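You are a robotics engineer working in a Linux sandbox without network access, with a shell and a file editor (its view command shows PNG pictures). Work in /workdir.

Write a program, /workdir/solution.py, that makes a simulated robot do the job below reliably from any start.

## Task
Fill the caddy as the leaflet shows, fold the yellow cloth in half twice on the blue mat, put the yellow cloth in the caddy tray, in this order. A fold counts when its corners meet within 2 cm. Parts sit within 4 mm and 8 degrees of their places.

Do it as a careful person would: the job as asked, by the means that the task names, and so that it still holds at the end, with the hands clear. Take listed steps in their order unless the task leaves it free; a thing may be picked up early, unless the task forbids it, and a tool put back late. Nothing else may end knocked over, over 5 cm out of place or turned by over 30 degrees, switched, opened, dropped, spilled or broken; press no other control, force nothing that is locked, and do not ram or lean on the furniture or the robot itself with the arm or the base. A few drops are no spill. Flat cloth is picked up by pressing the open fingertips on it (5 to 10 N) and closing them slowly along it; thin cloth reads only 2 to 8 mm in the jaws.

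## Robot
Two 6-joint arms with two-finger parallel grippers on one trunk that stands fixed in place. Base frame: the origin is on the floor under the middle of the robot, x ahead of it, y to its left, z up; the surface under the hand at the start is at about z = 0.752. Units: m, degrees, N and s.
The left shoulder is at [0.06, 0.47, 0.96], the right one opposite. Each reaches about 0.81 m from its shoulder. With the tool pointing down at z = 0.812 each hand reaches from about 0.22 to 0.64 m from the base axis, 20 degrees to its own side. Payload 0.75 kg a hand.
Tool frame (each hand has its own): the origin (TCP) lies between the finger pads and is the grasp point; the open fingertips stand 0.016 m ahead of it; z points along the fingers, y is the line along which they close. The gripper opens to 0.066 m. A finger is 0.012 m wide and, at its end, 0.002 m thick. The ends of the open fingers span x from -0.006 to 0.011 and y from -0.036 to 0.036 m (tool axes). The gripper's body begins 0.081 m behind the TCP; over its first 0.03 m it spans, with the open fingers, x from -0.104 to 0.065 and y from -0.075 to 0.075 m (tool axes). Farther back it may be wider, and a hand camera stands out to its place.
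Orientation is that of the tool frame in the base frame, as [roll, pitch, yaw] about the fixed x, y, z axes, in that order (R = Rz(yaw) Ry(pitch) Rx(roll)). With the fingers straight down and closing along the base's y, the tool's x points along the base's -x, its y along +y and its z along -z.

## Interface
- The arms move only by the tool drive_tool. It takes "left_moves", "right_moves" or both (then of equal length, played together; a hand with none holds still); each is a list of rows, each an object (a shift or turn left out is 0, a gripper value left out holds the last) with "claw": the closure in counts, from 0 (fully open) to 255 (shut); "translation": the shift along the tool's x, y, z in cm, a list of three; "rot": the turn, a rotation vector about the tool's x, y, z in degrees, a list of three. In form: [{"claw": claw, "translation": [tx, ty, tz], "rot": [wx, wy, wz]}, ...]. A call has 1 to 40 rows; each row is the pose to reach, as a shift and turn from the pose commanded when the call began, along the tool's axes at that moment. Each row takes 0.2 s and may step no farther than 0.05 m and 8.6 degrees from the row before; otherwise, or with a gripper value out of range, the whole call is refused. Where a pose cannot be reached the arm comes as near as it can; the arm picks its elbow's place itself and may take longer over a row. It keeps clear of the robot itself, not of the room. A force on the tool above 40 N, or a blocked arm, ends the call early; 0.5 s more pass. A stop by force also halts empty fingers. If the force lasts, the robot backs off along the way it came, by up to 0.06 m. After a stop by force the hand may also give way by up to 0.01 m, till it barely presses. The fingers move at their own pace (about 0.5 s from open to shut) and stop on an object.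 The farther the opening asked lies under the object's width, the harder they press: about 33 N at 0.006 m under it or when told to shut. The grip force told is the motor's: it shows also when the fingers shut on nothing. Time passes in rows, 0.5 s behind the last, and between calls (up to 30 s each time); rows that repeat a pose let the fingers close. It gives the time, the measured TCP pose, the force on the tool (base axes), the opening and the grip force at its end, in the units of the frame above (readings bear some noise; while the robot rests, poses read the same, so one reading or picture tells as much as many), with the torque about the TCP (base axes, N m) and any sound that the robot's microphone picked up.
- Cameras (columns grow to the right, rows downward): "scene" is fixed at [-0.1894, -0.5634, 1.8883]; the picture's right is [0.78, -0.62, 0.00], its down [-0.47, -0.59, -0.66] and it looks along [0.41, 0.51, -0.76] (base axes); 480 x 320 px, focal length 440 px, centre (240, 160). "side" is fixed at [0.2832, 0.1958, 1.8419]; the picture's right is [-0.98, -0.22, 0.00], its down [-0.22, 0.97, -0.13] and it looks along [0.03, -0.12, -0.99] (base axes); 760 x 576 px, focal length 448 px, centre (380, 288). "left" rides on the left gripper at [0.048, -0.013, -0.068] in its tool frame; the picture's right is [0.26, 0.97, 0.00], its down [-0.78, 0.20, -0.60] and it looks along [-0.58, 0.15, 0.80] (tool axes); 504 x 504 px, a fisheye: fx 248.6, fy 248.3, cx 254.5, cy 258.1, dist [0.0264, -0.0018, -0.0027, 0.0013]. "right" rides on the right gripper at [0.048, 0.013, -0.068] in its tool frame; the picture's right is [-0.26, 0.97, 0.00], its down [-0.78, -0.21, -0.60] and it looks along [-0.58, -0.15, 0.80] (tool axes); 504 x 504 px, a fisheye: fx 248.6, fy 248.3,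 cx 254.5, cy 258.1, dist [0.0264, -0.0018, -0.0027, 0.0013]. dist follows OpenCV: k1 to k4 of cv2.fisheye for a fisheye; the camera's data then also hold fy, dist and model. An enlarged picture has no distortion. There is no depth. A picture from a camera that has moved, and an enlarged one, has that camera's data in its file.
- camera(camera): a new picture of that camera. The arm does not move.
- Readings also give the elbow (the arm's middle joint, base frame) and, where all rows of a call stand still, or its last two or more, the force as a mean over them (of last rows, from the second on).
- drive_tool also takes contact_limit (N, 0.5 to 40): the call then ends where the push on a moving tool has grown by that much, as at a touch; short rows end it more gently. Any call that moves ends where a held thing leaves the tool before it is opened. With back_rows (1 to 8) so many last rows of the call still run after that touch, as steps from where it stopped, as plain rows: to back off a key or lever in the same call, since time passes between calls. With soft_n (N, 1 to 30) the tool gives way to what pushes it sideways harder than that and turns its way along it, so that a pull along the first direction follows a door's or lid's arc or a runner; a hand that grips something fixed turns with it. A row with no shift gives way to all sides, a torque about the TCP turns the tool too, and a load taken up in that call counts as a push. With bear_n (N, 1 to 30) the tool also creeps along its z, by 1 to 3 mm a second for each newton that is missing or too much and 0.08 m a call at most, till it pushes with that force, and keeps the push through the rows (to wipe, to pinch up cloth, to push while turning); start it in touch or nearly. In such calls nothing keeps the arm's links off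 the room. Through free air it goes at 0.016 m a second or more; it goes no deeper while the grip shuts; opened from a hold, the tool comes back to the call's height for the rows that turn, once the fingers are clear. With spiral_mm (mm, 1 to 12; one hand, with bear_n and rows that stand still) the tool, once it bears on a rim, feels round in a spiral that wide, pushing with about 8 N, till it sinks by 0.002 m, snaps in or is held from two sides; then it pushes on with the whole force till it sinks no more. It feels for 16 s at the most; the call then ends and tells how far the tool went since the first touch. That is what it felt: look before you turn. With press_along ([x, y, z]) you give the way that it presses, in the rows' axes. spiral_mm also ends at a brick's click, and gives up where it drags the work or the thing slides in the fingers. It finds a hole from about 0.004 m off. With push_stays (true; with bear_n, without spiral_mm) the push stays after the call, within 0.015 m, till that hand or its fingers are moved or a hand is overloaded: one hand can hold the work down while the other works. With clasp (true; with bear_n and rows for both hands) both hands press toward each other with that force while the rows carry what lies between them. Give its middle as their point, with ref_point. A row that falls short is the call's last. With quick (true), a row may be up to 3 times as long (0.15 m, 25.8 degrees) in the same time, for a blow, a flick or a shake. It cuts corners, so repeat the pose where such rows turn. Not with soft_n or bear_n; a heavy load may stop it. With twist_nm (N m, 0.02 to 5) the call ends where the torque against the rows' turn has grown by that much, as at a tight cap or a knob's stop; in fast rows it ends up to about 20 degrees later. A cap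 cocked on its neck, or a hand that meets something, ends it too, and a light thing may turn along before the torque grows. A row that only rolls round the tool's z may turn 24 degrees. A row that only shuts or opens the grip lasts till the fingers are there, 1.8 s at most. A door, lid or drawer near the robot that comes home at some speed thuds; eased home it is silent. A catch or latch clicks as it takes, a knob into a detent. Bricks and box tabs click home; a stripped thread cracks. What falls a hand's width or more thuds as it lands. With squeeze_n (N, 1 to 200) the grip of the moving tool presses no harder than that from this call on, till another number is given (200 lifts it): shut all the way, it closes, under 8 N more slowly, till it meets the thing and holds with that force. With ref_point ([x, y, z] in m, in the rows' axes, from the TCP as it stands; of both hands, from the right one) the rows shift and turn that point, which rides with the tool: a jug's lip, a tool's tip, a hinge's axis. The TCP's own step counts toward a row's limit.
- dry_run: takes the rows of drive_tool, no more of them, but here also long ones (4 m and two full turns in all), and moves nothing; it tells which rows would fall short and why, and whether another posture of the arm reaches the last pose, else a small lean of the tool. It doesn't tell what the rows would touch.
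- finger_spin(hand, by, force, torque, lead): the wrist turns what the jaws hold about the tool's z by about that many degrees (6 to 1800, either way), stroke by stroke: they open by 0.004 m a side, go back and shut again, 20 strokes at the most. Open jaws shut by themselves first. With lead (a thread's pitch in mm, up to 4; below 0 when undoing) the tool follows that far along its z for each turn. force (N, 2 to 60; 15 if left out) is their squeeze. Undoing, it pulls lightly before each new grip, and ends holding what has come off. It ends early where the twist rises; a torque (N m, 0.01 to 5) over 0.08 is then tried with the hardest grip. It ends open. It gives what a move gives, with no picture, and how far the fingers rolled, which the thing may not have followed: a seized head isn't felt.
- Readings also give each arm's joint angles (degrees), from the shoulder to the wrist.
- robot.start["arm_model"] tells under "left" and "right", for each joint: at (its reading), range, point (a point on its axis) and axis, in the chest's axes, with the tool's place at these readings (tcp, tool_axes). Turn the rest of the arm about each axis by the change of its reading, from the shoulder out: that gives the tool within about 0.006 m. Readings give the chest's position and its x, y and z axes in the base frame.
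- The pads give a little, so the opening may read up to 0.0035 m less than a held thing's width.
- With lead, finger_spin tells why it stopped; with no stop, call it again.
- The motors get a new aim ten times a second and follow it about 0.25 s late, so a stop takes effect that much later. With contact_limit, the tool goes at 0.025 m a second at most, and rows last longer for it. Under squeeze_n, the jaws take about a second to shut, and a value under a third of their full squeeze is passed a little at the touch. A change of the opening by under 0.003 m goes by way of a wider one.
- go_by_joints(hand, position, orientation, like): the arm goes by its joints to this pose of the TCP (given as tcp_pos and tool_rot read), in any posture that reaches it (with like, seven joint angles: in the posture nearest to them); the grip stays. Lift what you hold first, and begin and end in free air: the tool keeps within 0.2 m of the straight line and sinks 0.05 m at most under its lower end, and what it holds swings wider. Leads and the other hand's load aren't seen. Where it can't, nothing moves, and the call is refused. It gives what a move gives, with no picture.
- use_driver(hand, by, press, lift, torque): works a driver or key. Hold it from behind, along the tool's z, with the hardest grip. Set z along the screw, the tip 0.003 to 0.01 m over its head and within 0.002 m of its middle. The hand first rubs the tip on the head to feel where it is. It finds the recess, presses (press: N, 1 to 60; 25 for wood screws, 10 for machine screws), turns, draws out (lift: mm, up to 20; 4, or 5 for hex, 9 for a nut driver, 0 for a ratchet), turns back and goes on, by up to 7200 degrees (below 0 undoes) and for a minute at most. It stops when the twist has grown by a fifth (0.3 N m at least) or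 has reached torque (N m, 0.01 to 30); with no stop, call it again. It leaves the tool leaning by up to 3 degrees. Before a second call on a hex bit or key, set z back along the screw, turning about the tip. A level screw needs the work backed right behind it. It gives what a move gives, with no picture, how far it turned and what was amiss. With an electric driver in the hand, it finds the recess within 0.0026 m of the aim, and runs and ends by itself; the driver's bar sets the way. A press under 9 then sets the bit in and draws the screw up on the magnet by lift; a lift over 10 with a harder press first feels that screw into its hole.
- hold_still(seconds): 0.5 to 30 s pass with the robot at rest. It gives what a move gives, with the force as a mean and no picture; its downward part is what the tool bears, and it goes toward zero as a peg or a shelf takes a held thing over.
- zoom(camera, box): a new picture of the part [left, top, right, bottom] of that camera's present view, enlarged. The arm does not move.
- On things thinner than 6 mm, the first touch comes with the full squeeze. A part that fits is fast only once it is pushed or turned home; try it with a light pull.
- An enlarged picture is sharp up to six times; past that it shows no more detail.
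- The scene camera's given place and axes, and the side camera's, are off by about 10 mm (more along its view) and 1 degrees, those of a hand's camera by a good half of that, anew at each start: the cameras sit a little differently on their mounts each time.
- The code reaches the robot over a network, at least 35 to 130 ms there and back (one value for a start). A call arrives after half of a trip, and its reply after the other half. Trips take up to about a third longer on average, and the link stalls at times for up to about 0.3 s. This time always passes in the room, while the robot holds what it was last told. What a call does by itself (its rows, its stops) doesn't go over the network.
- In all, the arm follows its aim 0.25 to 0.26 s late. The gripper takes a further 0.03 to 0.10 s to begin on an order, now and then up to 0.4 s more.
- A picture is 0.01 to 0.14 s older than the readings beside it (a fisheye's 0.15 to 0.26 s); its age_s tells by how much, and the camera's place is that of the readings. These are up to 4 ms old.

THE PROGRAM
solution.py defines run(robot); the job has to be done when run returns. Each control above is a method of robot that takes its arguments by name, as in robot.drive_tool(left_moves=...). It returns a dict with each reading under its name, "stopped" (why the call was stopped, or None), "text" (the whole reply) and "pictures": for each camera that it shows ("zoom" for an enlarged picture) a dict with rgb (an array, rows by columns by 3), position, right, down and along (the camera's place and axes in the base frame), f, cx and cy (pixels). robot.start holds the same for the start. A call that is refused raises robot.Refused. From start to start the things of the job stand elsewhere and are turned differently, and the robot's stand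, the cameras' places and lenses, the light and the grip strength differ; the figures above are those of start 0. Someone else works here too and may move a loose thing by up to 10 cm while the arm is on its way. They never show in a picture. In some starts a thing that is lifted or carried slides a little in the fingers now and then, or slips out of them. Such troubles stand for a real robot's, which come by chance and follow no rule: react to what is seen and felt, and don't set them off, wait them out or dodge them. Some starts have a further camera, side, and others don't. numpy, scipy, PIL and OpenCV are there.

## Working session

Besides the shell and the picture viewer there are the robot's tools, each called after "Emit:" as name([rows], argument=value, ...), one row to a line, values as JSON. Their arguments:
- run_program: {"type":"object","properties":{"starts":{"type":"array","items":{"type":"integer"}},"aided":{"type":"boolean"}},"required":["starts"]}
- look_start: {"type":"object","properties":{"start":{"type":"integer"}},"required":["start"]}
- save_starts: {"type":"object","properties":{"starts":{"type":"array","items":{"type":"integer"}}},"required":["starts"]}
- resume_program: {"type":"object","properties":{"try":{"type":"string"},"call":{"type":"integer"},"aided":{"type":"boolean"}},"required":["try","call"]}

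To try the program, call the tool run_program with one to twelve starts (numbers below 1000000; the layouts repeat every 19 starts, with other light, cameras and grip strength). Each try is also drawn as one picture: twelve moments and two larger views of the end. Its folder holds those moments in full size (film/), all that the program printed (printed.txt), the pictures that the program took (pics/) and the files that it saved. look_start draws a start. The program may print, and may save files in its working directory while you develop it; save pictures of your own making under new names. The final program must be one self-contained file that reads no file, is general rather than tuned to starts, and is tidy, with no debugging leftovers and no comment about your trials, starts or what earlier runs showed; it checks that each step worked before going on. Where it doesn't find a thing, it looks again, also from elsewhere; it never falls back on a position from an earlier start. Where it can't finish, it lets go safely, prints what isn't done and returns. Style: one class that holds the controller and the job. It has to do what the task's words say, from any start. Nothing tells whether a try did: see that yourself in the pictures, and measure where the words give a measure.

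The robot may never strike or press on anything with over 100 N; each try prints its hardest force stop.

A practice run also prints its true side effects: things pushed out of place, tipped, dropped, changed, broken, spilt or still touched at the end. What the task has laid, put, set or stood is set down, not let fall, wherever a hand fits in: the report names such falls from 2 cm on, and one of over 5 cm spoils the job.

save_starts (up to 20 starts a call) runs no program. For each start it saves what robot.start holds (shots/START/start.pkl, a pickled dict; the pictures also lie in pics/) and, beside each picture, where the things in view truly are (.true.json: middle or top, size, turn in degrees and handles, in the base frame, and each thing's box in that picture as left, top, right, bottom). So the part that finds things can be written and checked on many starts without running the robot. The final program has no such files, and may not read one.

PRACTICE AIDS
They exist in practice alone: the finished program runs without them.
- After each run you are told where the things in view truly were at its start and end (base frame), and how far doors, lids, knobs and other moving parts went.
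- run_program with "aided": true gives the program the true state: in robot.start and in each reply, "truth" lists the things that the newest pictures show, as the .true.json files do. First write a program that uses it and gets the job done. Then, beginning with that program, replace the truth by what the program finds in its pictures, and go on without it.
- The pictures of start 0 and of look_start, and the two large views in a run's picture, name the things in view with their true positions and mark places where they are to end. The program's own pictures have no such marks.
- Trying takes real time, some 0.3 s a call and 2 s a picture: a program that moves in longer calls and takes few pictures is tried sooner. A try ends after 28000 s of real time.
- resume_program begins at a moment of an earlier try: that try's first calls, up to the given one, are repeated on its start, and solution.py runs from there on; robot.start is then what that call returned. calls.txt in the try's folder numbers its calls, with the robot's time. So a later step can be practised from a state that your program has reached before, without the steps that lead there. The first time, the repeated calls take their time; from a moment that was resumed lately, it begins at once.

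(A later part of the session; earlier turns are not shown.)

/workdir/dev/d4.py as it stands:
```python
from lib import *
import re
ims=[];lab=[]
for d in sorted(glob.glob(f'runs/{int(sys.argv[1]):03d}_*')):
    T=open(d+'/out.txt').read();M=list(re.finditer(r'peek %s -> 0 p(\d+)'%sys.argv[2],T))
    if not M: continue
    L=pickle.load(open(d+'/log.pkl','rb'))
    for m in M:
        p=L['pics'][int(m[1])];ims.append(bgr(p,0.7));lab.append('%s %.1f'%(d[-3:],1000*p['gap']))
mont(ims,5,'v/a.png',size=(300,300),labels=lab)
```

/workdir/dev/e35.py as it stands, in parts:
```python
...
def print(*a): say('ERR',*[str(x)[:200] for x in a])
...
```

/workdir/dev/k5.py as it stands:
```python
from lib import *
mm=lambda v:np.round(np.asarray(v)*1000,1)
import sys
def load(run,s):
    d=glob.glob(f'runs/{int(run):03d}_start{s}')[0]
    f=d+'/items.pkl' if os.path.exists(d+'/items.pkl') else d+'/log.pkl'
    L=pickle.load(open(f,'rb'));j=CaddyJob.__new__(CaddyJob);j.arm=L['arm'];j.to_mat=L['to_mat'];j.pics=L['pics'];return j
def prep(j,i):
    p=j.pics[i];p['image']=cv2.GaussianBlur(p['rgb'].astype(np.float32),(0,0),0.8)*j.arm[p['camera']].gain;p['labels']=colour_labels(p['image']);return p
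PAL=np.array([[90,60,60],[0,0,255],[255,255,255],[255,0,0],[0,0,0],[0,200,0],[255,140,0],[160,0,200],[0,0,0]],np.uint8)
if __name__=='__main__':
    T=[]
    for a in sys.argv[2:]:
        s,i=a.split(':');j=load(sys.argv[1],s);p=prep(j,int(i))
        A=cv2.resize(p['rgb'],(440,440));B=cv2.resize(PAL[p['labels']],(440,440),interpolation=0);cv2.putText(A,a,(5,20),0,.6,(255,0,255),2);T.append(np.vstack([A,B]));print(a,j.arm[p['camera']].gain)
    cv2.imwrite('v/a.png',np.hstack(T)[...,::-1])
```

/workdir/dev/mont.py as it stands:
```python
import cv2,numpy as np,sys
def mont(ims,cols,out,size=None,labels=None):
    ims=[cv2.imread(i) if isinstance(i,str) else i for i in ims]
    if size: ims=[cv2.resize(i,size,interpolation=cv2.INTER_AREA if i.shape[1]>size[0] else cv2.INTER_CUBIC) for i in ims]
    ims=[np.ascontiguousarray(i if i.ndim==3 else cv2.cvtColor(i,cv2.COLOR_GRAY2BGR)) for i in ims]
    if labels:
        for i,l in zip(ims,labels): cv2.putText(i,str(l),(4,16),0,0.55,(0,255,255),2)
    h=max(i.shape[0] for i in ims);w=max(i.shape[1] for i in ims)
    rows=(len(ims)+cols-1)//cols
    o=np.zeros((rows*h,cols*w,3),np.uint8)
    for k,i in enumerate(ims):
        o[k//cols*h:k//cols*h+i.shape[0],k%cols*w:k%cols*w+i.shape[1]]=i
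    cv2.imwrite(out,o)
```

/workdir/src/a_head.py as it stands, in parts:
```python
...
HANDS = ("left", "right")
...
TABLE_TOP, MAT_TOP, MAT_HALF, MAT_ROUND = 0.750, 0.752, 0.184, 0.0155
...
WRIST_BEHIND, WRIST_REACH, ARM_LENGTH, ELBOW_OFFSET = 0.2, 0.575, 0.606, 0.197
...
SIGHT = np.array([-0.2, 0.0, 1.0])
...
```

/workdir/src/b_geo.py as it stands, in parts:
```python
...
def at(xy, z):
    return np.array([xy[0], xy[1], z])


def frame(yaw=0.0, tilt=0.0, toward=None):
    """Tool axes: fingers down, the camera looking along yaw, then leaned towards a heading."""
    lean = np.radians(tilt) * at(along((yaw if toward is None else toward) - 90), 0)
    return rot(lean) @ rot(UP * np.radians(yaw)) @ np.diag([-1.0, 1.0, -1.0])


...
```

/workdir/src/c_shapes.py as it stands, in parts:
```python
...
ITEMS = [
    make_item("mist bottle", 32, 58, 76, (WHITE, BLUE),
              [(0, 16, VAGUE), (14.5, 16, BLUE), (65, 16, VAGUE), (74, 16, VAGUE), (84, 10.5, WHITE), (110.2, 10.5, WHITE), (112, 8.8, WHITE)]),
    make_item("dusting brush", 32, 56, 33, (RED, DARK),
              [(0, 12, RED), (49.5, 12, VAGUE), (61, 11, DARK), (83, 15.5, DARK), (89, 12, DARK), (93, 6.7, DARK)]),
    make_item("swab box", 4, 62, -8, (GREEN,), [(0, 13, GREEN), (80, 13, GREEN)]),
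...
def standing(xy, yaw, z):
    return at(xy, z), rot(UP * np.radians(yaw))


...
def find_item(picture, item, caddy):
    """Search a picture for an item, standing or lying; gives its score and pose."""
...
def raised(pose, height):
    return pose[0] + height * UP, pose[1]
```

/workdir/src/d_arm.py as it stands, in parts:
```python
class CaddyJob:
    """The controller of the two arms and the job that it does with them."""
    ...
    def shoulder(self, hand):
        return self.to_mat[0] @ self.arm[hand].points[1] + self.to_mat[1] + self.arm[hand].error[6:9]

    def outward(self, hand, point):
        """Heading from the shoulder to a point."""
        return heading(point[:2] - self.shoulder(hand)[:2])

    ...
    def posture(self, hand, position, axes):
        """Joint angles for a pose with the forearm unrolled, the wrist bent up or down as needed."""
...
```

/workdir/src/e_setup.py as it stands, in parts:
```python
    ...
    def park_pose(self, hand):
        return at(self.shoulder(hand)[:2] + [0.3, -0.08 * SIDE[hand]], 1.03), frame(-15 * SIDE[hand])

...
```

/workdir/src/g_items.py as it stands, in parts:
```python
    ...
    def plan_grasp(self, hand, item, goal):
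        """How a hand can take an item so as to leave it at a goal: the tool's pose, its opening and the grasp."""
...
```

View /workdir/v/b.png

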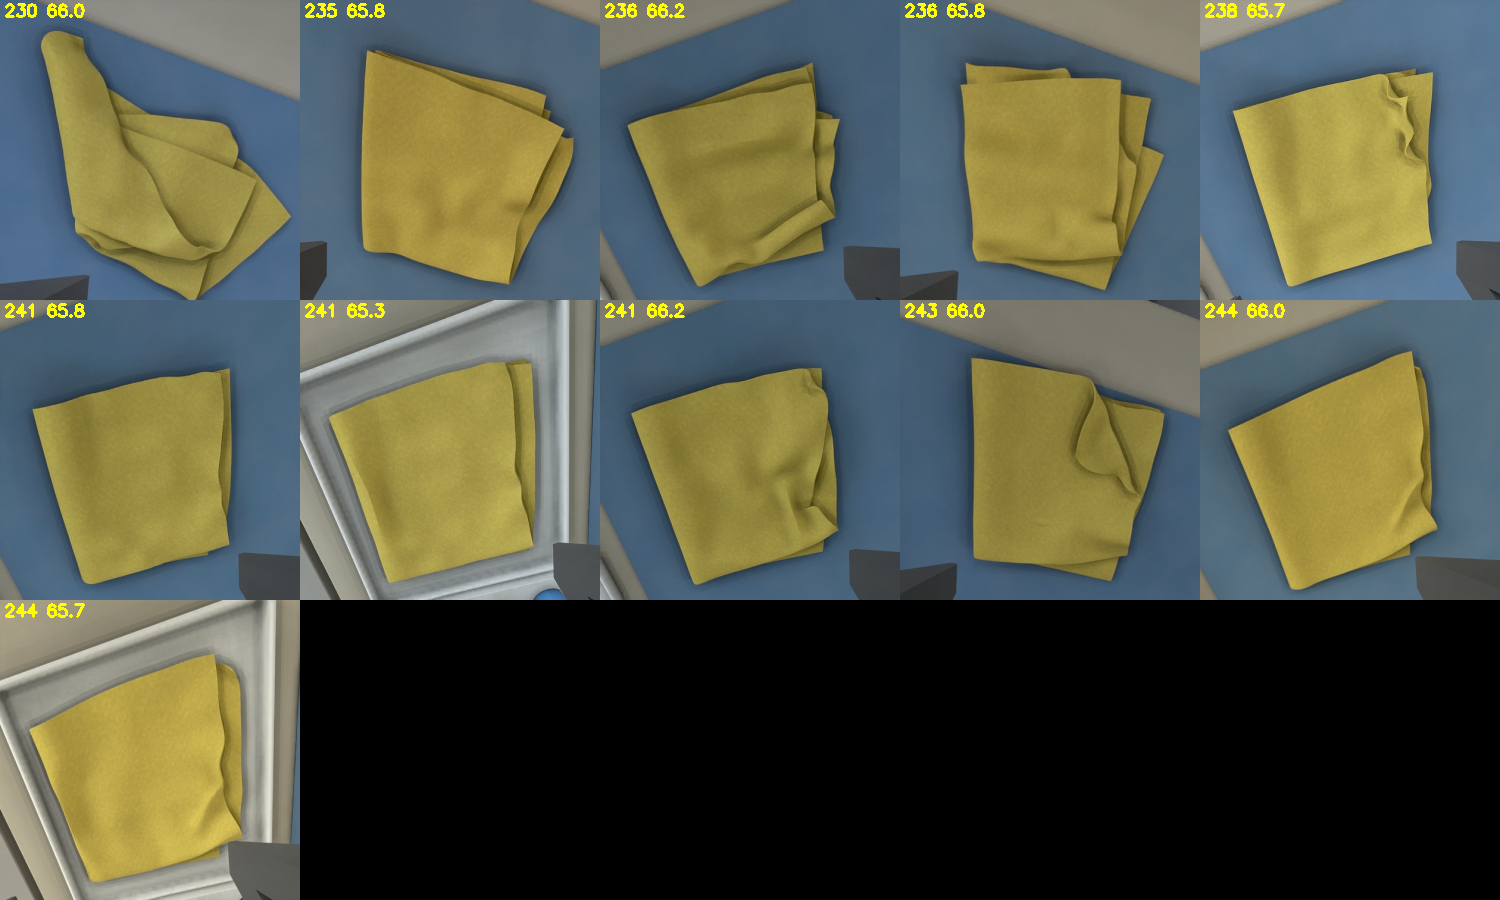

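View /workdir/v/a.png

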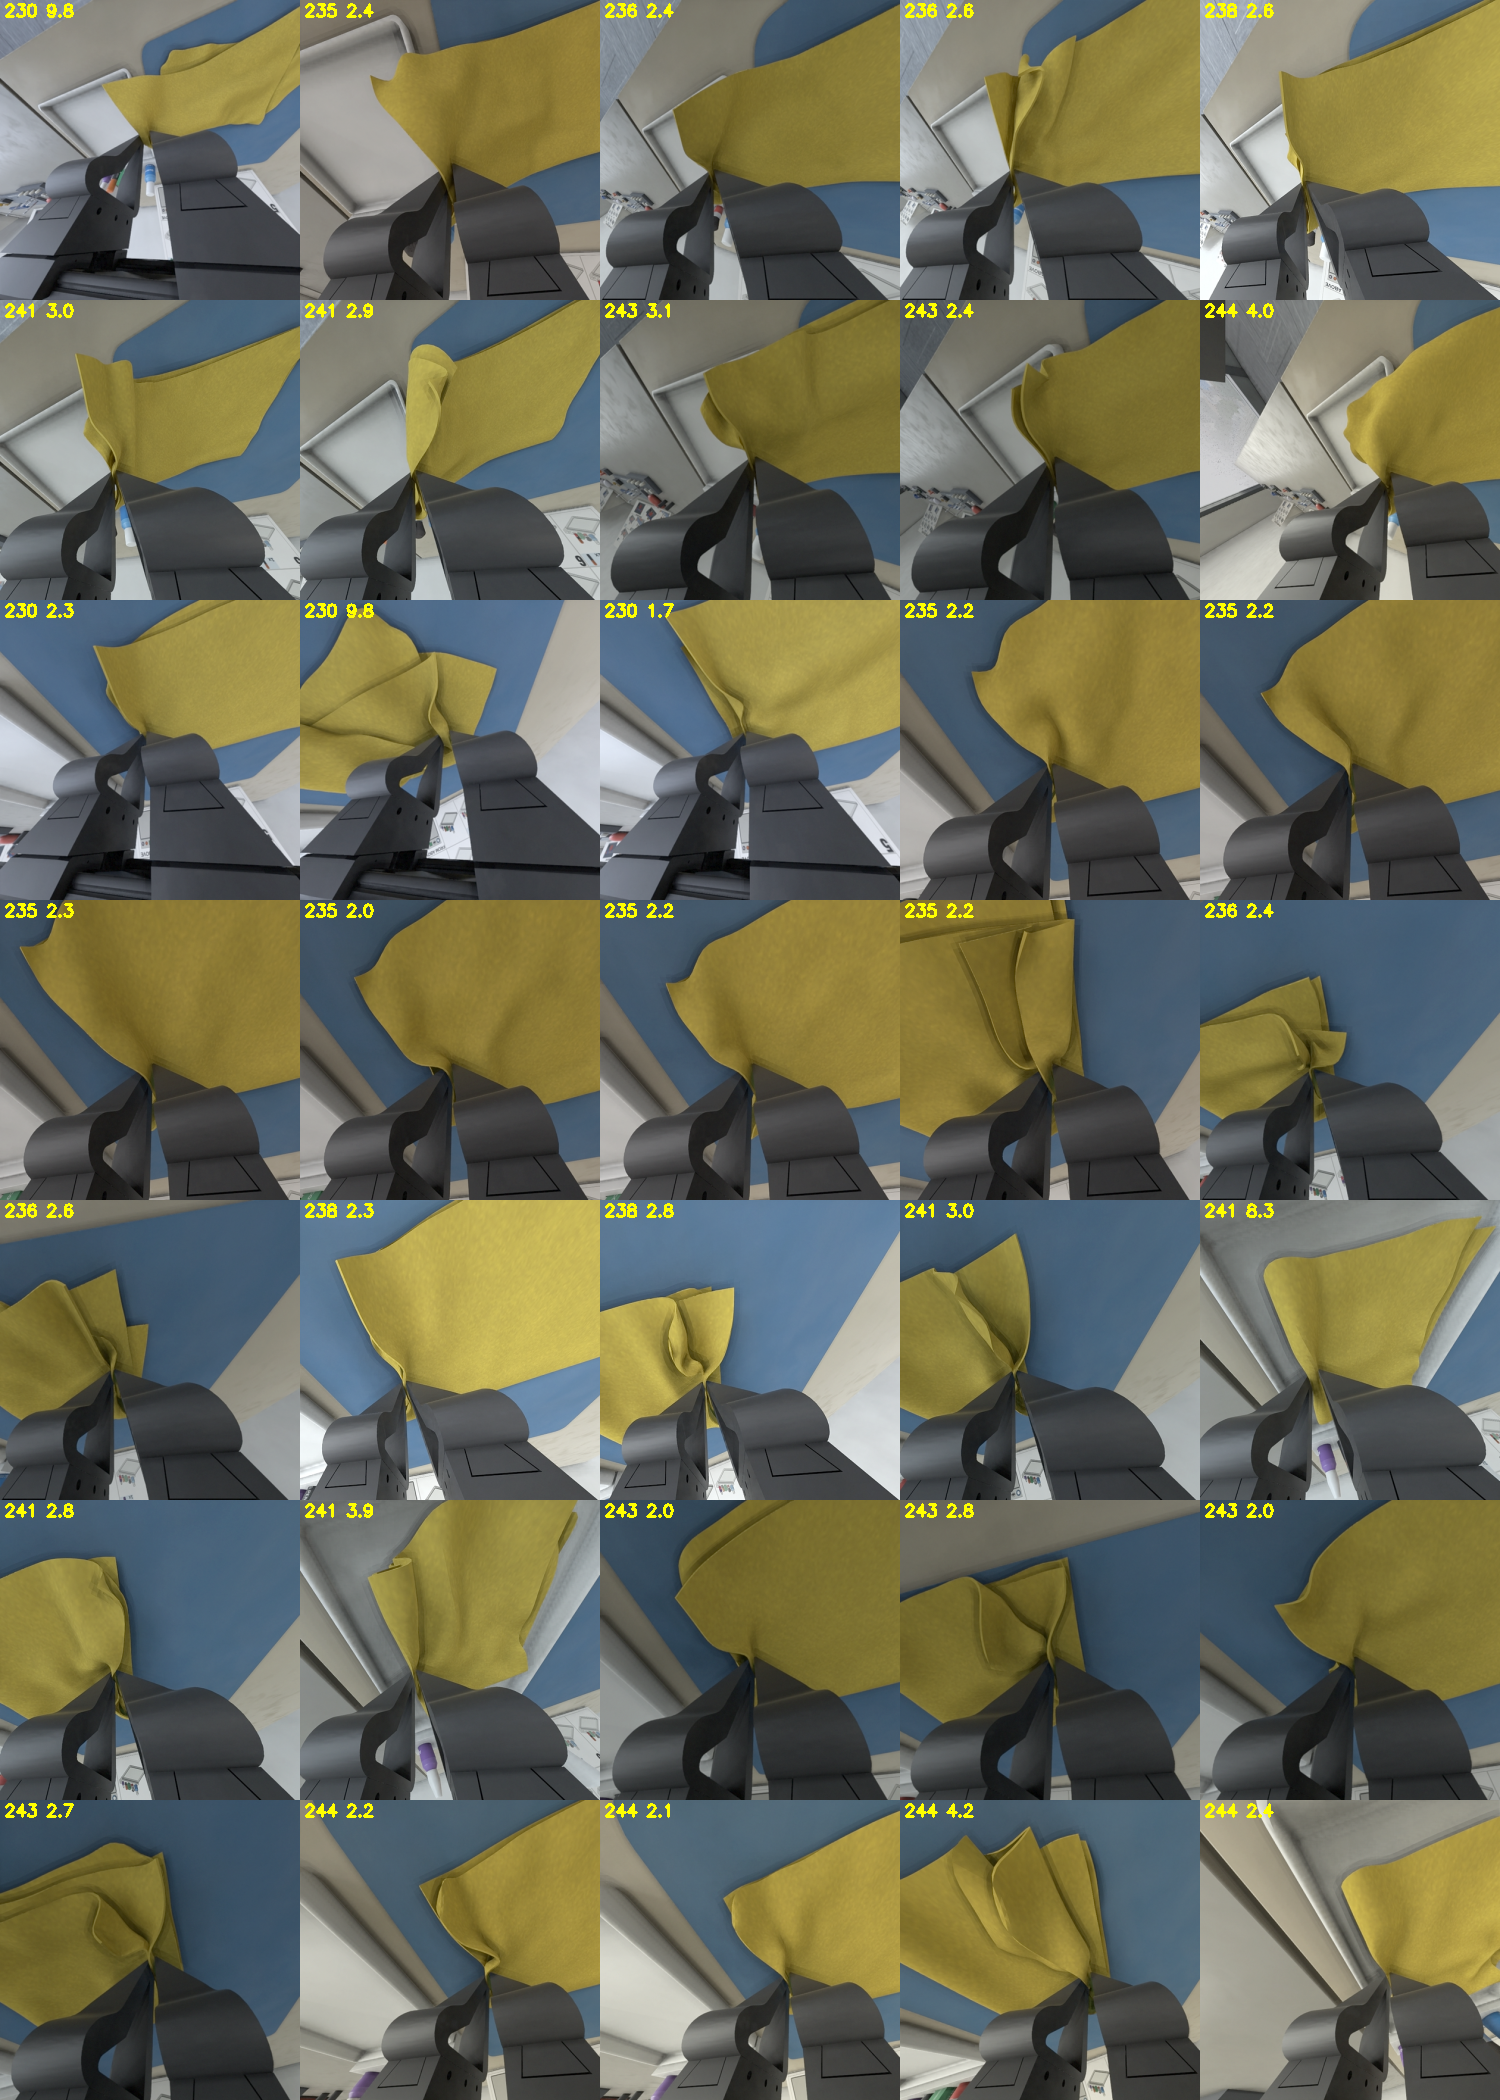

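```bash
cd /workdir; python3 dev/r3.py 43 | grep -E "==|GRIP4|GRIP2.*m[0-9]" | cut -c1-400; grep -n -B7 -A3 "held up" runs/045_start239/out.txt | cut -c1-250 | head -70; grep -n -B8 -A2 "held up" runs/045_start24[13]/out.txt | cut -c1-250
```

```text
== 190 two 0.029 7 0.004 four 0.026 5 inset 0.015 .
   GRIP2 b32 gap3.3 [-2,-2,-2,-1,-1] BOTH (-1,2,2)(-8,8,3)(-1,6,5)m11[3,4]2 ->[4,-2] (-1,2,2)(-7,7,3)(-2,5,5)m10[2,4]2 =7; ok
   GRIP4 b26 gap8.6 [-4,-1,0,1,0] (-1,1,2)(-6,1,4)(-6,-14,5)m16[-1,17]0 ->[6,13] (0,3,2)(0,12,3)(-2,0,4)m12[-2,14]0 =14; ok END (0,3,2) (0,12,3) (-2,0,4) max 12
== 192 two 0.035 7 0.004 four 0.026 5 inset 0.024 ..
   GRIP2 b35 gap3.2 [4,2,-2,-3,-4] BOTH (0,-4,12)(19,29,0)(10,9,24)m39[-1,21]14 ->[1,-4] (0,-4,10)(15,30,0)(10,13,13)m38[-2,17]16 =999; REJECT[155, 149, 133, 126] 14 p63
== 195 two 0.029 12 0.004 four 0.026 5 inset 0.024 ..
== 198 two 0.035 12 0.004 four 0.026 8 inset 0.015 ..
== 200 two 0.029 7 0.0055 four 0.026 8 inset 0.015 ..h..h.
   GRIP2 b29 gap2.9 [-5,-1,0,1,1] BOTH (-15,-12,-1)(-8,12,8)(-16,-5,18)m26[0,17]1 ->[4,-9] (-15,-11,-1)(-7,12,8)(-15,-9,17)m26[0,20]39 =999; REJECT[155, 144, 126, 151] 10 p64
== 201 two 0.035 7 0.0055 four 0.026 8 inset 0.024 .
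== 203 two 0.029 12 0.0055 four 0.034 5 inset 0.024 ..
   GRIP2 b29 gap2.7 [7,-4,-3,-3,-4] BOTH (-2,-5,9)(4,-14,14)(6,-14,16)m22[9,14]1 ->[-8,13] (-5,2,3)(-6,-2,11)(-4,1,11)m12[3,0]2 =9; ok
   GRIP4 b34 gap3.3 [-6,-2,2,-2,-2] (-4,-3,6)(6,-12,12)(7,-16,12)m21[9,16]2 ->[-5,12] (-5,-1,5)(1,-4,11)(0,-4,13)m13[4,3]3 =7; ok END (-5,-1,5) (1,-4,11) (0,-4,13) max 13
== 204 two 0.035 12 0.0055 four 0.034 5 inset 0.015 ..
   GRIP2 b35 gap3.2 [8,11,-8,-10,-7] BOTH (-9,-3,4)(-5,-22,12)(-6,-20,14)m25[4,18]2 ->[-2,15] (-9,-1,0)(-14,-5,7)(-13,-4,8)m16[2,0]1 =8; ok
   GRIP4 b34 gap3.0 [-6,2,3,0,-1] (-10,-3,2)(-10,-12,9)(-7,-12,10)m18[4,10]1 ->[0,6] (-10,-1,1)(-10,-9,8)(-7,-8,9)m15[4,7]1 =9; ok END (-10,-1,1) (-10,-9,8) (-7,-8,9) max 15
== 205 two 0.029 7 0.007 four 0.034 5 inset 0.015 .
   GRIP2 b29 gap2.7 [-4,0,6,-3,-3] BOTH (2,0,4)(-2,-6,4)(-3,-18,5)m18[-4,17]1 ->[6,17] (6,8,1)(2,8,2)(-3,0,2)m12[-1,6]0 =9; ok
   GRIP4 b34 gap7.5 [-7,0,0,2,1] (6,4,3)(0,1,3)(-7,-20,3)m27[-7,20]2 ->[12,16] (15,15,2)(11,14,2)(1,-3,3)m22[-8,15]0 =16; ok END (15,15,2) (11,14,2) (1,-3,3) max 22
== 206 two 0.035 7 0.007 four 0.034 8 inset 0.024 .
   GRIP2 b35 gap2.6 [-4,0,4,-4,-4] BOTH (1,1,2)(-6,5,2)(0,-5,23)m24[6,8]7 ->[0,2] (1,1,2)(-6,5,2)(-5,-3,22)m22[4,4]5 =8; ok
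   GRIP4 b34 gap7.4 [0,1,-1,1,0] (0,0,3)(-5,-2,4)(-7,-21,20)m29[-1,16]4 ->[4,12] (1,2,2)(-3,1,3)(-2,-10,20)m22[4,7]5 =9; ok END (1,2,2) (-3,1,3) (-2,-10,20) max 22
== 207 two 0.029 12 0.007 four 0.034 8 inset 0.024 .
   GRIP2 b29 gap3.0 [4,7,-6,-4,-4] BOTH (7,0,3)(-4,-18,12)(4,-18,10)m22[7,14]3 ->[-7,12] (5,1,2)(-6,-16,10)(-3,-12,12)m21[0,9]2 =9; ok
   GRIP4 b34 gap4.0 [0,1,-4,-4,-3] (6,0,4)(-4,-28,11)(-2,-29,11)m31[2,23]3 ->[2,19] (7,7,1)(-1,-10,12)(2,-10,12)m21[5,13]6 =14; ok END (7,7,1) (-1,-10,12) (2,-10,12) max 21
== 208 two 0.035 12 0.007 four 0.034 8 inset 0.015 ..
   GRIP2 b35 gap3.0 [2,2,5,-4,-4] BOTH (-6,5,7)(-8,-7,0)(-6,-14,9)m19[-2,20]1 ->[4,15] (-1,7,3)(-2,3,3)(-1,-1,14)m14[-1,6]0 =10; ok
   GRIP4 b34 gap6.6 [-2,1,0,-4,-3] (-2,2,3)(-6,-18,-4)(-5,-23,8)m25[-4,24]1 ->[8,20] (6,12,6)(3,-3,2)(5,-4,12)m17[3,15]2 =15; ok END (6,12,6) (3,-3,2) (5,-4,12) max 17
94-  cloth draw_out [[-113, 269, 751], [-90, 26, 753], [82, 69, 773], [-2, 253, 751]] d [244, 280, 112, 178, 244, 204] 0.42 0.804
95- 461.8 scoop left -> (True, [-110.0, 267.0], -53, 'tilt', 2, 0.0022, 3.6, 'slip', [0], (0.024,)) p4
96- 480.1 scoop right -> (True, [-117.0, 43.0], 37, 'tilt', 1, 0.0027, 17.9, 'slip', [3], (0.024,)) p5
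97- 485.8 stretch -> (272, 264) p5
98-   stopped 487.9 stopped in row 7 (left hand): the held thing left the tool; the commanded pose is now the 
99-ERR the cloth slipped or caught
100-  cloth put_cloth_down [[-110, 71, 753], [-70, -29, 779], [-98, -105, 753], [-250, -73, 713]] d [111, 176, 205, 85, 197, 160] 0.36 0.807
101:ERR the left hand was held up
102-  cloth put_cloth_down [[-110, 71, 753], [-70, -29, 779], [-98, -105, 753], [-250, -73, 713]] d [111, 176, 205, 85, 197, 160] 0.36 0.807
103:ERR the left hand was held up
104-  cloth put_cloth_down [[-110, 71, 753], [-70, -29, 779], [-98, -105, 753], [-250, -73, 713]] d [111, 176, 205, 85, 197, 160] 0.36 0.807
105:ERR the left hand was held up
106-  cloth put_cloth_down [[-110, 71, 753], [-70, -29, 779], [-98, -105, 753], [-250, -73, 713]] d [111, 176, 205, 85, 197, 160] 0.36 0.807
107:ERR the left hand was held up
108-  cloth put_cloth_down [[-110, 71, 753], [-70, -29, 779], [-98, -105, 753], [-250, -73, 713]] d [111, 176, 205, 85, 197, 160] 0.36 0.807
109- 578.7 scoop left -> (True, [-110.0, 69.0], -85, 'tilt', 1, 0.002, 3.6, 'slip', [4], (0.024,)) p15
110- 586.1 hanging_length -> 386 p16
runs/045_start241/out.txt-135-SEEN r [2, 15] 2
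runs/045_start241/out.txt-136- 676.2 even_corner right -> 14 p41
runs/045_start241/out.txt-137- 676.2 folded -> (True, [153.0, 147.0, 147.0, 140.0], 1.6) p41
runs/045_start241/out.txt-138-  cloth end [[-132, -234, 756], [-130, -251, 768], [-128, -233, 765], [-122, -250, 756]] d [21, 10, 19, 18, 14, 20] 0.26 0.777
runs/045_start241/out.txt-139-REL end (10,-16,0) (4,1,9) (2,-17,12) max 20
runs/045_start241/out.txt-140- 690.4 scoop right -> (True, [-103.0, -368.0], 117, 'tilt', 2, 0.0042, 10.4, 'slip', [12], (0.035,)) p42
runs/045_start241/out.txt-141- 701.0 fetch -> None p42
runs/045_start241/out.txt-142- 722.2 scoop left -> (True, [-113.0, 87.0], -19, 'tilt', 1, 0.002, 17.2, 'slip', [7], (0.024,)) p44
runs/045_start241/out.txt:143:ERR the right hand was held up
runs/045_start241/out.txt-144-  cloth put_cloth_down [[-135, -5, 753], [-61, 19, 777], [-67, 158, 762], [-91, 97, 753]] d [81, 177, 111, 140, 87, 66] 0.22 0.817
runs/045_start241/out.txt-145- 767.0 scoop left -> (True, [-134.0, -4.0], 42, 'tilt', 2, 0.0019, 24.2, 'slip', [7], (0.024,)) p48
--
runs/045_start243/out.txt-137- 727.9 scoop left -> (True, [-110.0, -90.0], 33, 'tilt', 5, 0.0019, 26.1, 'slip', [6], (0.024,)) p40
runs/045_start243/out.txt-138- 734.6 hanging_length -> 317 p41
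runs/045_start243/out.txt-139- 756.1 scoop right -> (True, [-127.0, -82.0], 65, 'tilt', 2, 0.0022, 11.0, 'slip', [0], (0.024,)) p43
runs/045_start243/out.txt-140- 764.8 stretch -> (292, 290) p43
runs/045_start243/out.txt-141- 797.6 scoop left -> (True, [-104.0, 24.0], 3, 'tilt', 2, 0.002, 10.2, 'slip', [5], (0.024,)) p45
runs/045_start243/out.txt-142-  cloth draw_out [[-40, 139, 767], [-72, -60, 773], [-154, 131, 771], [72, 162, 753]] d [202, 114, 115, 208, 265, 229] 0.34 0.789
runs/045_start243/out.txt-143-  cloth spread [[-40, 139, 767], [-72, -60, 773], [-154, 131, 771], [72, 162, 753]] d [202, 114, 115, 208, 265, 229] 0.34 0.789
runs/045_start243/out.txt-144- 825.9 scoop left -> (True, [-155.0, 128.0], -30, 'tilt', 1, 0.0019, 26.0, 'slip', [4], (0.024,)) p48
runs/045_start243/out.txt:145:ERR the right hand was held up
runs/045_start243/out.txt-146-  cloth put_cloth_down [[-61, 60, 753], [-144, 75, 753], [-17, 7, 757], [-73, 151, 753]] d [84, 69, 92, 144, 104, 155] 0.24 0.82
runs/045_start243/out.txt-147- 871.7 scoop left -> (True, [-106.0, 11.0], 60, 'tilt', 2, 0.0023, 10.9, 'slip', [10], (0.024,)) p52
```

```bash
cd /workdir && cat dev/lib.py | head -40; grep -n -E " (48[5-9]|49[0-9]|5[0-6][0-9])\.[0-9] s" runs/045_start239/calls.txt | cut -c1-160 | head -50; cat > dev/k7.py <<'E'
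from k5 import *
L=pickle.load(open('runs/045_start239/log.pkl','rb'));j=CaddyJob.__new__(CaddyJob);j.arm=L['arm'];j.to_mat=L['to_mat'];j.pics=L['pics']
for h in HANDS: print(h,mm(j.shoulder(h)))
for p in j.pics[4:16]: print(p['n'],p['t'],p['camera'],p['q'] if p['q'] is None else np.degrees(p['q']).round(),mm(p['tool'][0]) if 'tool' in p else '')
def pose(hand,xy,height,yaw):
    for tilt in range(0, 60, 2):
        axes = frame(yaw, tilt, j.outward(hand, xy)); sight = axes @ SIGHT
        position = at(xy, MAT_TOP) - sight * height / -sight[2] - axes @ j.arm[hand].eye
        if np.linalg.norm(position - WRIST_BEHIND * axes[:, 2] - j.shoulder(hand)) < WRIST_REACH: break
    return tilt,mm(position),np.degrees(j.posture(hand,position,axes)).round()
for xy in ((-0.06,-0.03),(-0.02,0.12),(-0.1,-0.04)): print(xy,pose('left',np.array(xy),0.38,0))
print(np.degrees(j.posture('left',*j.park_pose('left'))).round())
E
python3 dev/k7.py
```

```text
import sys,glob,pickle,os
sys.path.insert(0,'/workdir/dev')
from mont import mont
exec(''.join(open(f).read() for f in sorted(glob.glob('/workdir/src/*.py'))))
np.set_printoptions(precision=2,suppress=True,linewidth=200)
def last(s): return sorted(glob.glob(f'/workdir/runs/*_start{s}'))[-1]
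def load(d):
    if isinstance(d,int): d=last(d)
    L=pickle.load(open(d+'/log.pkl','rb'))
    for p in L['pics']: p['image']=cv2.GaussianBlur(p['rgb'].astype(np.float32),(0,0),0.8)
    for h,k in(('right',2),('left',4)):
        if not hasattr(L['arm'][h],'gain'): p=L['pics'][k];L['arm'][h].gain=MAT_COLOUR/np.median(p['image'][mat_mask(p['image'])],0)
    for p in L['pics']:
        if p['camera'] in HANDS: p['image']*=L['arm'][p['camera']].gain;p['labels']=colour_labels(p['image'])
    j=CaddyJob.__new__(CaddyJob);j.arm=L['arm'];j.to_mat=L['to_mat'];j.pics=L['pics'];j.truth=L['truth']
    return j
def bgr(p,g=0.8): return np.ascontiguousarray((255*(p['rgb'][...,::-1]/255.)**g).astype('uint8'))

NAMES=['screen mist bottle','dusting brush','swab box','lens pen','dropper bottle']
def draw(p,shape,pose,im=None,k=1,col=(0,255,255),floor=0):
    if im is None: im=cv2.resize(bgr(p),None,fx=k,fy=k,interpolation=cv2.INTER_CUBIC)
    for u in project(p,contour(p,shape,pose,floor)[0]): cv2.circle(im,tuple(np.rint(((u+.5)*k-.5)*8).astype(int)),8,col,-1,cv2.LINE_AA,3)
    return im
PAL=np.array([[128,128,128],[255,100,0],[255,255,255],[0,0,255],[0,0,0],[0,200,0],[0,140,255],[200,0,160]],np.uint8)
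275:275 485.8 s drive_tool
276:276 487.9 s drive_tool
277:277 489.1 s drive_tool
278:278 490.9 s drive_tool
279:279 494.1 s drive_tool
280:280 497.3 s drive_tool
281:281 498.5 s drive_tool
282:282 500.3 s drive_tool
283:283 504.0 s drive_tool
284:284 504.1 s zoom
285:285 507.5 s drive_tool
286:286 507.6 s camera
287:287 511.7 s drive_tool
288:288 511.7 s camera
289:289 513.3 s drive_tool
290:290 517.4 s drive_tool
291:291 518.4 s drive_tool
292:292 518.4 s zoom
293:293 522.1 s drive_tool
294:294 522.2 s camera
295:295 526.2 s drive_tool
296:296 526.3 s camera
297:297 527.4 s drive_tool
298:298 531.6 s drive_tool
299:299 532.6 s drive_tool
300:300 532.7 s zoom
301:301 536.4 s drive_tool
302:302 536.5 s camera
303:303 540.5 s drive_tool
304:304 540.6 s camera
305:305 542.0 s drive_tool
306:306 546.4 s drive_tool
307:307 547.4 s drive_tool
308:308 547.5 s zoom
309:309 551.2 s drive_tool
310:310 551.2 s camera
311:311 555.2 s drive_tool
312:312 555.3 s camera
313:313 556.7 s drive_tool
314:314 561.1 s drive_tool
315:315 562.1 s drive_tool
316:316 562.2 s zoom
317:317 565.9 s drive_tool
318:318 565.9 s camera
319:319 569.4 s drive_tool
320:320 569.4 s camera
left [-370.3  471.8  959. ]
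right [-357.5 -457.1  958.4]
4 453.0 left [ 40.  10. 119.   6.  55. -91.] [-113.4  244.9  856.2]
5 468.7 right [ 64.  51.  46.   1.  82. -69.] [-108.2   51.2  869.6]
6 507.5 left [59. 25. 52.  6. 96. 62.] [-122.2   30.5 1071.9]
7 511.7 left [71. 39. 70.  6. 74.  0.] [-215.5  -20.1  857.9]
8 522.1 left [ 64.  28.  49.   6. 101.  68.] [-168.7   13.8 1068.1]
9 526.2 left [74. 50. 48.  6. 83.  1.] [-228.   -79.2  860.7]
10 536.4 left [ 64.  26.  51.   6. 100.  67.] [-172.6   17.3 1069.4]
11 540.5 left [74. 50. 47.  6. 80.  1.] [-226.   -94.6  866. ]
12 551.2 left [ 64.  27.  50.   6. 101.  67.] [-171.    15.9 1071.8]
13 555.2 left [74. 51. 45.  6. 81.  0.] [-224.6  -97.1  865.7]
14 565.9 left [ 64.  27.  49.   6. 101.  68.] [-170.8   13.5 1071.5]
15 569.4 left [54. 35. 77.  6. 72.  1.] [-90.2  64.6 858.4]
(-0.06, -0.03) (10, array([-122. ,   30.9, 1070.3]), array([59., 25., 53.,  6., 96., 62.]))
(-0.02, 0.12) (0, array([ -49.6,  132.8, 1067. ]), array([ 44.,  24.,  55.,   6., 105.,  48.]))
(-0.1, -0.04) (8, array([-152.3,   12.5, 1069.1]), array([63., 28., 49.,  6., 99., 66.]))
[ 13.  -8. 105.   6.  87.   2.]
```

```bash
cd /workdir && cat > dev/k7.py <<'E'
from k5 import *
j=load(45,229);j.placed=ITEMS[:3];j.caddy=standing(np.array([-0.038,-0.3092]),0,TABLE_TOP);it=ITEMS[3]
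p=prep(j,48);sc,pose=find_item(p,it,j.caddy);j.seen={it.name:pose};print(sc,mm(pose[0]),pose[1][:,2]);j.heap=np.zeros((0,3))
hold,gap,grasp=j.plan_grasp('right',it,standing(np.array([-0.14,-0.04]),0,MAT_TOP))
print(mm(hold[0]),hold[1].round(2),gap)
for h in(0,0.04,0.09): print(np.degrees(j.posture('right',*raised(hold,h))).round())
print(np.degrees(j.arm['right'].limits).T, mm(j.shoulder('right')), mm(j.shoulder('left')))
for i in (48,49,50):print(np.degrees(j.pics[i]['q']).round(),mm(j.pics[i]['tool'][0]))
w=hold[0]-0.2*hold[1][:,2];print('wrist',mm(w),'base',mm(j.to_mat[0].T@(w-j.to_mat[1])))
E
python3 dev/k7.py; ls runs/045_start229/film; cat runs/045_start229/printed.txt | head
```

```text
0.9956941872255837 [-94.1 -62.6 762. ] [-0.91  0.41  0.  ]
[-159.7  -33.1  770.5] [[ 0.75 -0.41  0.52]
 [-0.34 -0.91 -0.24]
 [ 0.57  0.   -0.82]] 0.041999999999999996
[ 76.  58.  60. -41.  73. -66.]
[ 76.  53.  60. -40.  77. -69.]
[ 76.  49.  59. -40.  82. -72.]
[[-175. -104.    2. -175. -105. -175.]
 [ 175.   70.  178.  175.  126.  175.]] [-406.2 -513.3  957.2] [-404.9  425.2  958.7]
[61. 43. 54. -5. 84.  0.] [-138.8  -43.5  908. ]
[61. 43. 54. -5. 84.  0.] [-138.7  -43.3  908.3]
[ 51.  27.  49.  -5. 100.  10.] [ -92.4 -138.3 1073.6]
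wrist [-264.4   14.   934.4] base [196.4  54.9 934.4]
00_0s.png
01_28s.png
02_52s.png
03_92s.png
04_118s.png
05_148s.png
06_184s.png
07_229s.png
08_289s.png
09_408s.png
10_513s.png
11_633s.png
```

View /workdir/runs/045_start229/film.png

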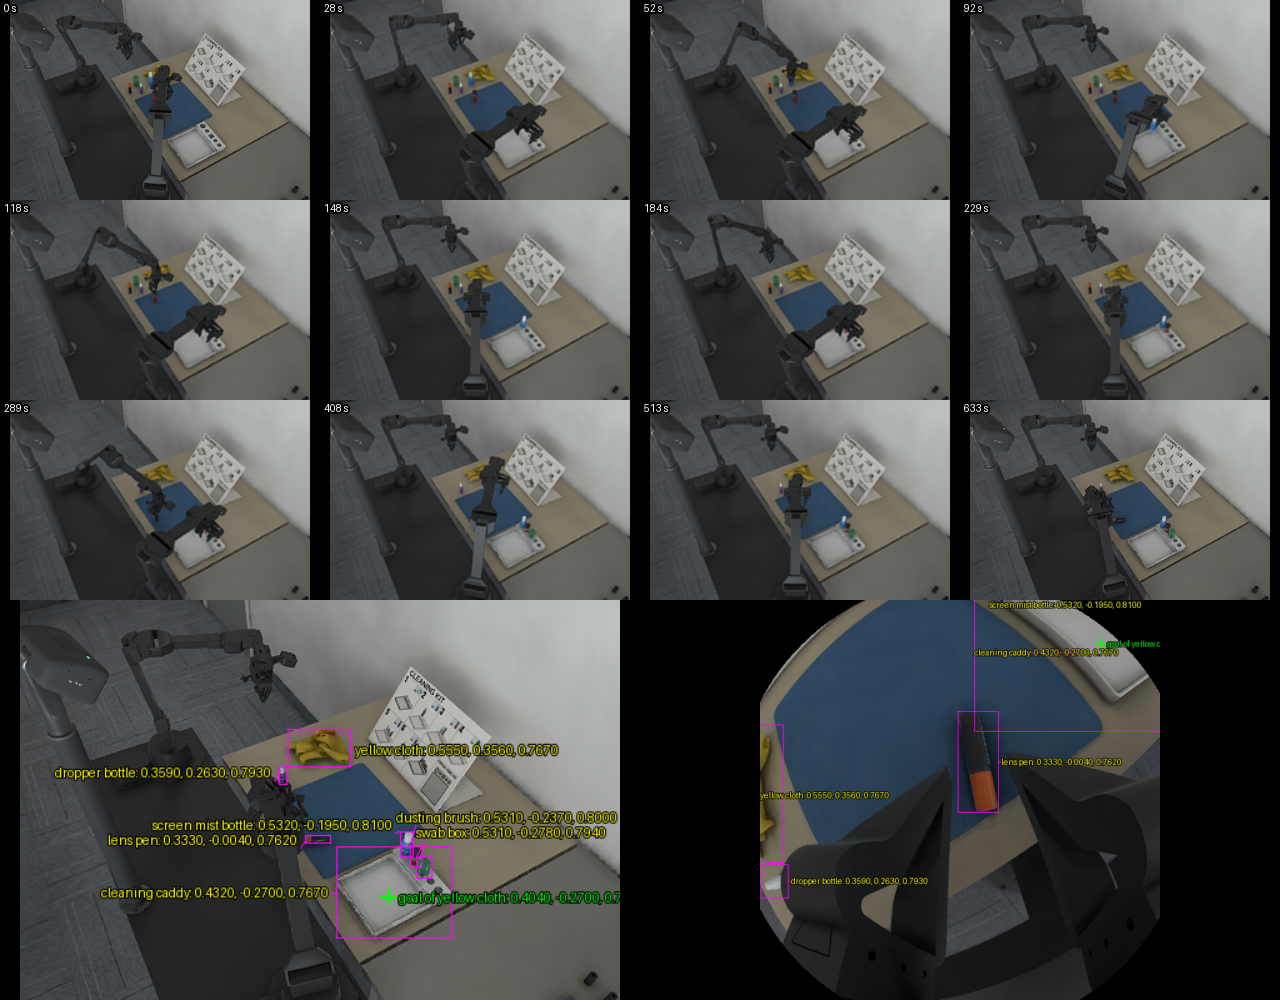

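```bash
cd /workdir && for f in runs/04[35]_*/out.txt; do python3 - $f <<'E'
import sys,re
L=open(sys.argv[1]).read().split('\n')
for i,l in enumerate(L):
    if re.search(r'scoop right.*, 4\)\)',l):
        prev=[x for x in L[:i] if x.startswith('REL')][-1]
        print(sys.argv[1][5:17],l[l.find("'tilt'"):][:100]);print('    ',prev)
        for x in [x for x in L[i:i+16] if x.startswith('REL')][:3]: print('    ',x)
E
done; python3 dev/d4.py 43 grip4; cp v/a.png v/b.png;  python3 dev/d4.py 45 grip4;python3 -c "
import cv2,numpy as np
a,b=[cv2.imread('v/'+n+'.png') for n in 'ba'];b=np.pad(b,((0,0),(0,a.shape[1]-b.shape[1]),(0,0)))
cv2.imwrite('v/a.png',np.vstack([a,b]))"
```

```text
043_start190 'tilt', 18, 0.0086, 26.4, 'slip', [-4, -1, 0, 1, 0], (0.026, 4)) p38
     REL raw (-1,2,2) (-7,7,3) (-2,5,5) max 10
     REL _held (-1,1,2) (-6,1,4) (-5,-14,5) max 15
     REL stow (-1,1,2) (-6,1,4) (-6,-14,5) max 16
     REL raw (-1,1,2) (-6,1,4) (-6,-14,5) max 16
043_start203 'tilt', 18, 0.0033, 9.9, 'slip', [-6, -2, 2, -2, -2], (0.034, 4)) p38
     REL raw (-5,2,3) (-6,-2,11) (-4,1,11) max 12
     REL _held (-4,-3,6) (6,-12,12) (7,-16,12) max 21
     REL stow (-4,-3,6) (6,-12,12) (7,-16,12) max 21
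     REL raw (-4,-3,6) (6,-12,12) (7,-16,12) max 21
043_start204 'tilt', 19, 0.003, 32.3, 'slip', [-6, 2, 3, 0, -1], (0.034, 4)) p34
     REL raw (-9,-1,0) (-14,-5,7) (-13,-4,8) max 16
     REL _held (-10,-3,2) (-9,-11,9) (-6,-12,10) max 16
     REL stow (-10,-3,2) (-10,-12,9) (-7,-12,10) max 18
     REL raw (-10,-3,2) (-10,-12,9) (-7,-12,10) max 18
043_start205 'tilt', 17, 0.0075, 28.0, 'slip', [-7, 0, 0, 2, 1], (0.034, 4)) p66
     REL raw (6,8,1) (2,8,2) (-3,0,2) max 12
     REL _held (6,3,3) (0,0,3) (-7,-20,3) max 26
     REL stow (6,4,3) (0,1,3) (-7,-20,3) max 27
     REL raw (6,4,3) (0,1,3) (-7,-20,3) max 27
043_start206 'tilt', 17, 0.0074, 26.4, 'slip', [0, 1, -1, 1, 0], (0.034, 4)) p71
     REL raw (1,1,2) (-6,5,2) (-5,-3,22) max 22
     REL _held (0,0,3) (-5,-2,4) (-7,-21,20) max 29
     REL stow (0,0,3) (-5,-2,4) (-7,-21,20) max 29
     REL raw (0,0,3) (-5,-2,4) (-7,-21,20) max 29
043_start207 'tilt', 18, 0.004, 25.6, 'slip', [0, 1, -4, -4, -3], (0.034, 4)) p65
     REL raw (5,1,2) (-6,-16,10) (-3,-12,12) max 21
     REL _held (6,0,4) (-4,-28,11) (-1,-29,11) max 31
     REL stow (6,0,4) (-4,-28,11) (-2,-29,11) max 31
     REL raw (6,0,4) (-4,-28,11) (-2,-29,11) max 31
043_start208 'tilt', 18, 0.0066, 11.7, 'slip', [-2, 1, 0, -4, -3], (0.034, 4)) p74
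     REL raw (-1,7,3) (-2,3,3) (-1,-1,14) max 14
     REL _held (-2,2,3) (-5,-18,-4) (-5,-23,8) max 25
     REL stow (-2,2,3) (-6,-18,-4) (-5,-23,8) max 25
     REL raw (-2,2,3) (-6,-18,-4) (-5,-23,8) max 25
045_start241 'tilt', 11, 0.0083, 23.5, 'slip', [-2, 1, 2, -3, -2, -2], (0.027, 4)) p32
     REL raw (7,-16,1) (-3,9,3) (-4,1,11) max 27
     REL _grip (8,-16,1) (-1,7,5) (-2,-8,16) max 25
     REL _held (10,-16,0) (4,-1,13) (-1,-20,16) max 25
     REL stow (10,-16,0) (4,-1,13) (-1,-19,16) max 24
045_start241 'tilt', 11, 0.0039, 31.1, 'slip', [-3, 0, 0, 1, 0, 0], (0.027, 4)) p93
     REL raw (13,-5,1) (7,-19,4) (-13,-15,20) max 33
     REL _grip (13,-5,1) (8,-21,3) (-9,-33,22) max 41
     REL _held (11,-3,2) (7,-26,3) (3,-38,22) max 44
     REL stow (11,-3,2) (7,-26,3) (3,-38,22) max 44
045_start244 'tilt', 10, 0.0024, 23.6, 'slip', [1, 2, -1, 1, 2, 0], (0.021, 4)) p60
     REL raw (0,-4,2) (3,13,10) (-1,3,5) max 19
     REL _grip (0,-5,2) (4,11,10) (-6,2,7) max 18
     REL _held (-1,-6,2) (5,11,9) (-6,-1,9) max 19
     REL stow (-1,-6,2) (4,12,9) (-7,0,9) max 19Traceback (most recent call last):
  File "/workdir/dev/d4.py", line 10, in <module>
    mont(ims,5,'v/a.png',size=(300,300),labels=lab)
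    ~~~~^^^^^^^^^^^^^^^^^^^^^^^^^^^^^^^^^^^^^^^^^^^
  File "/workdir/dev/mont.py", line 8, in mont
    h=max(i.shape[0] for i in ims);w=max(i.shape[1] for i in ims)
ValueError: max() iterable argument is empty
```

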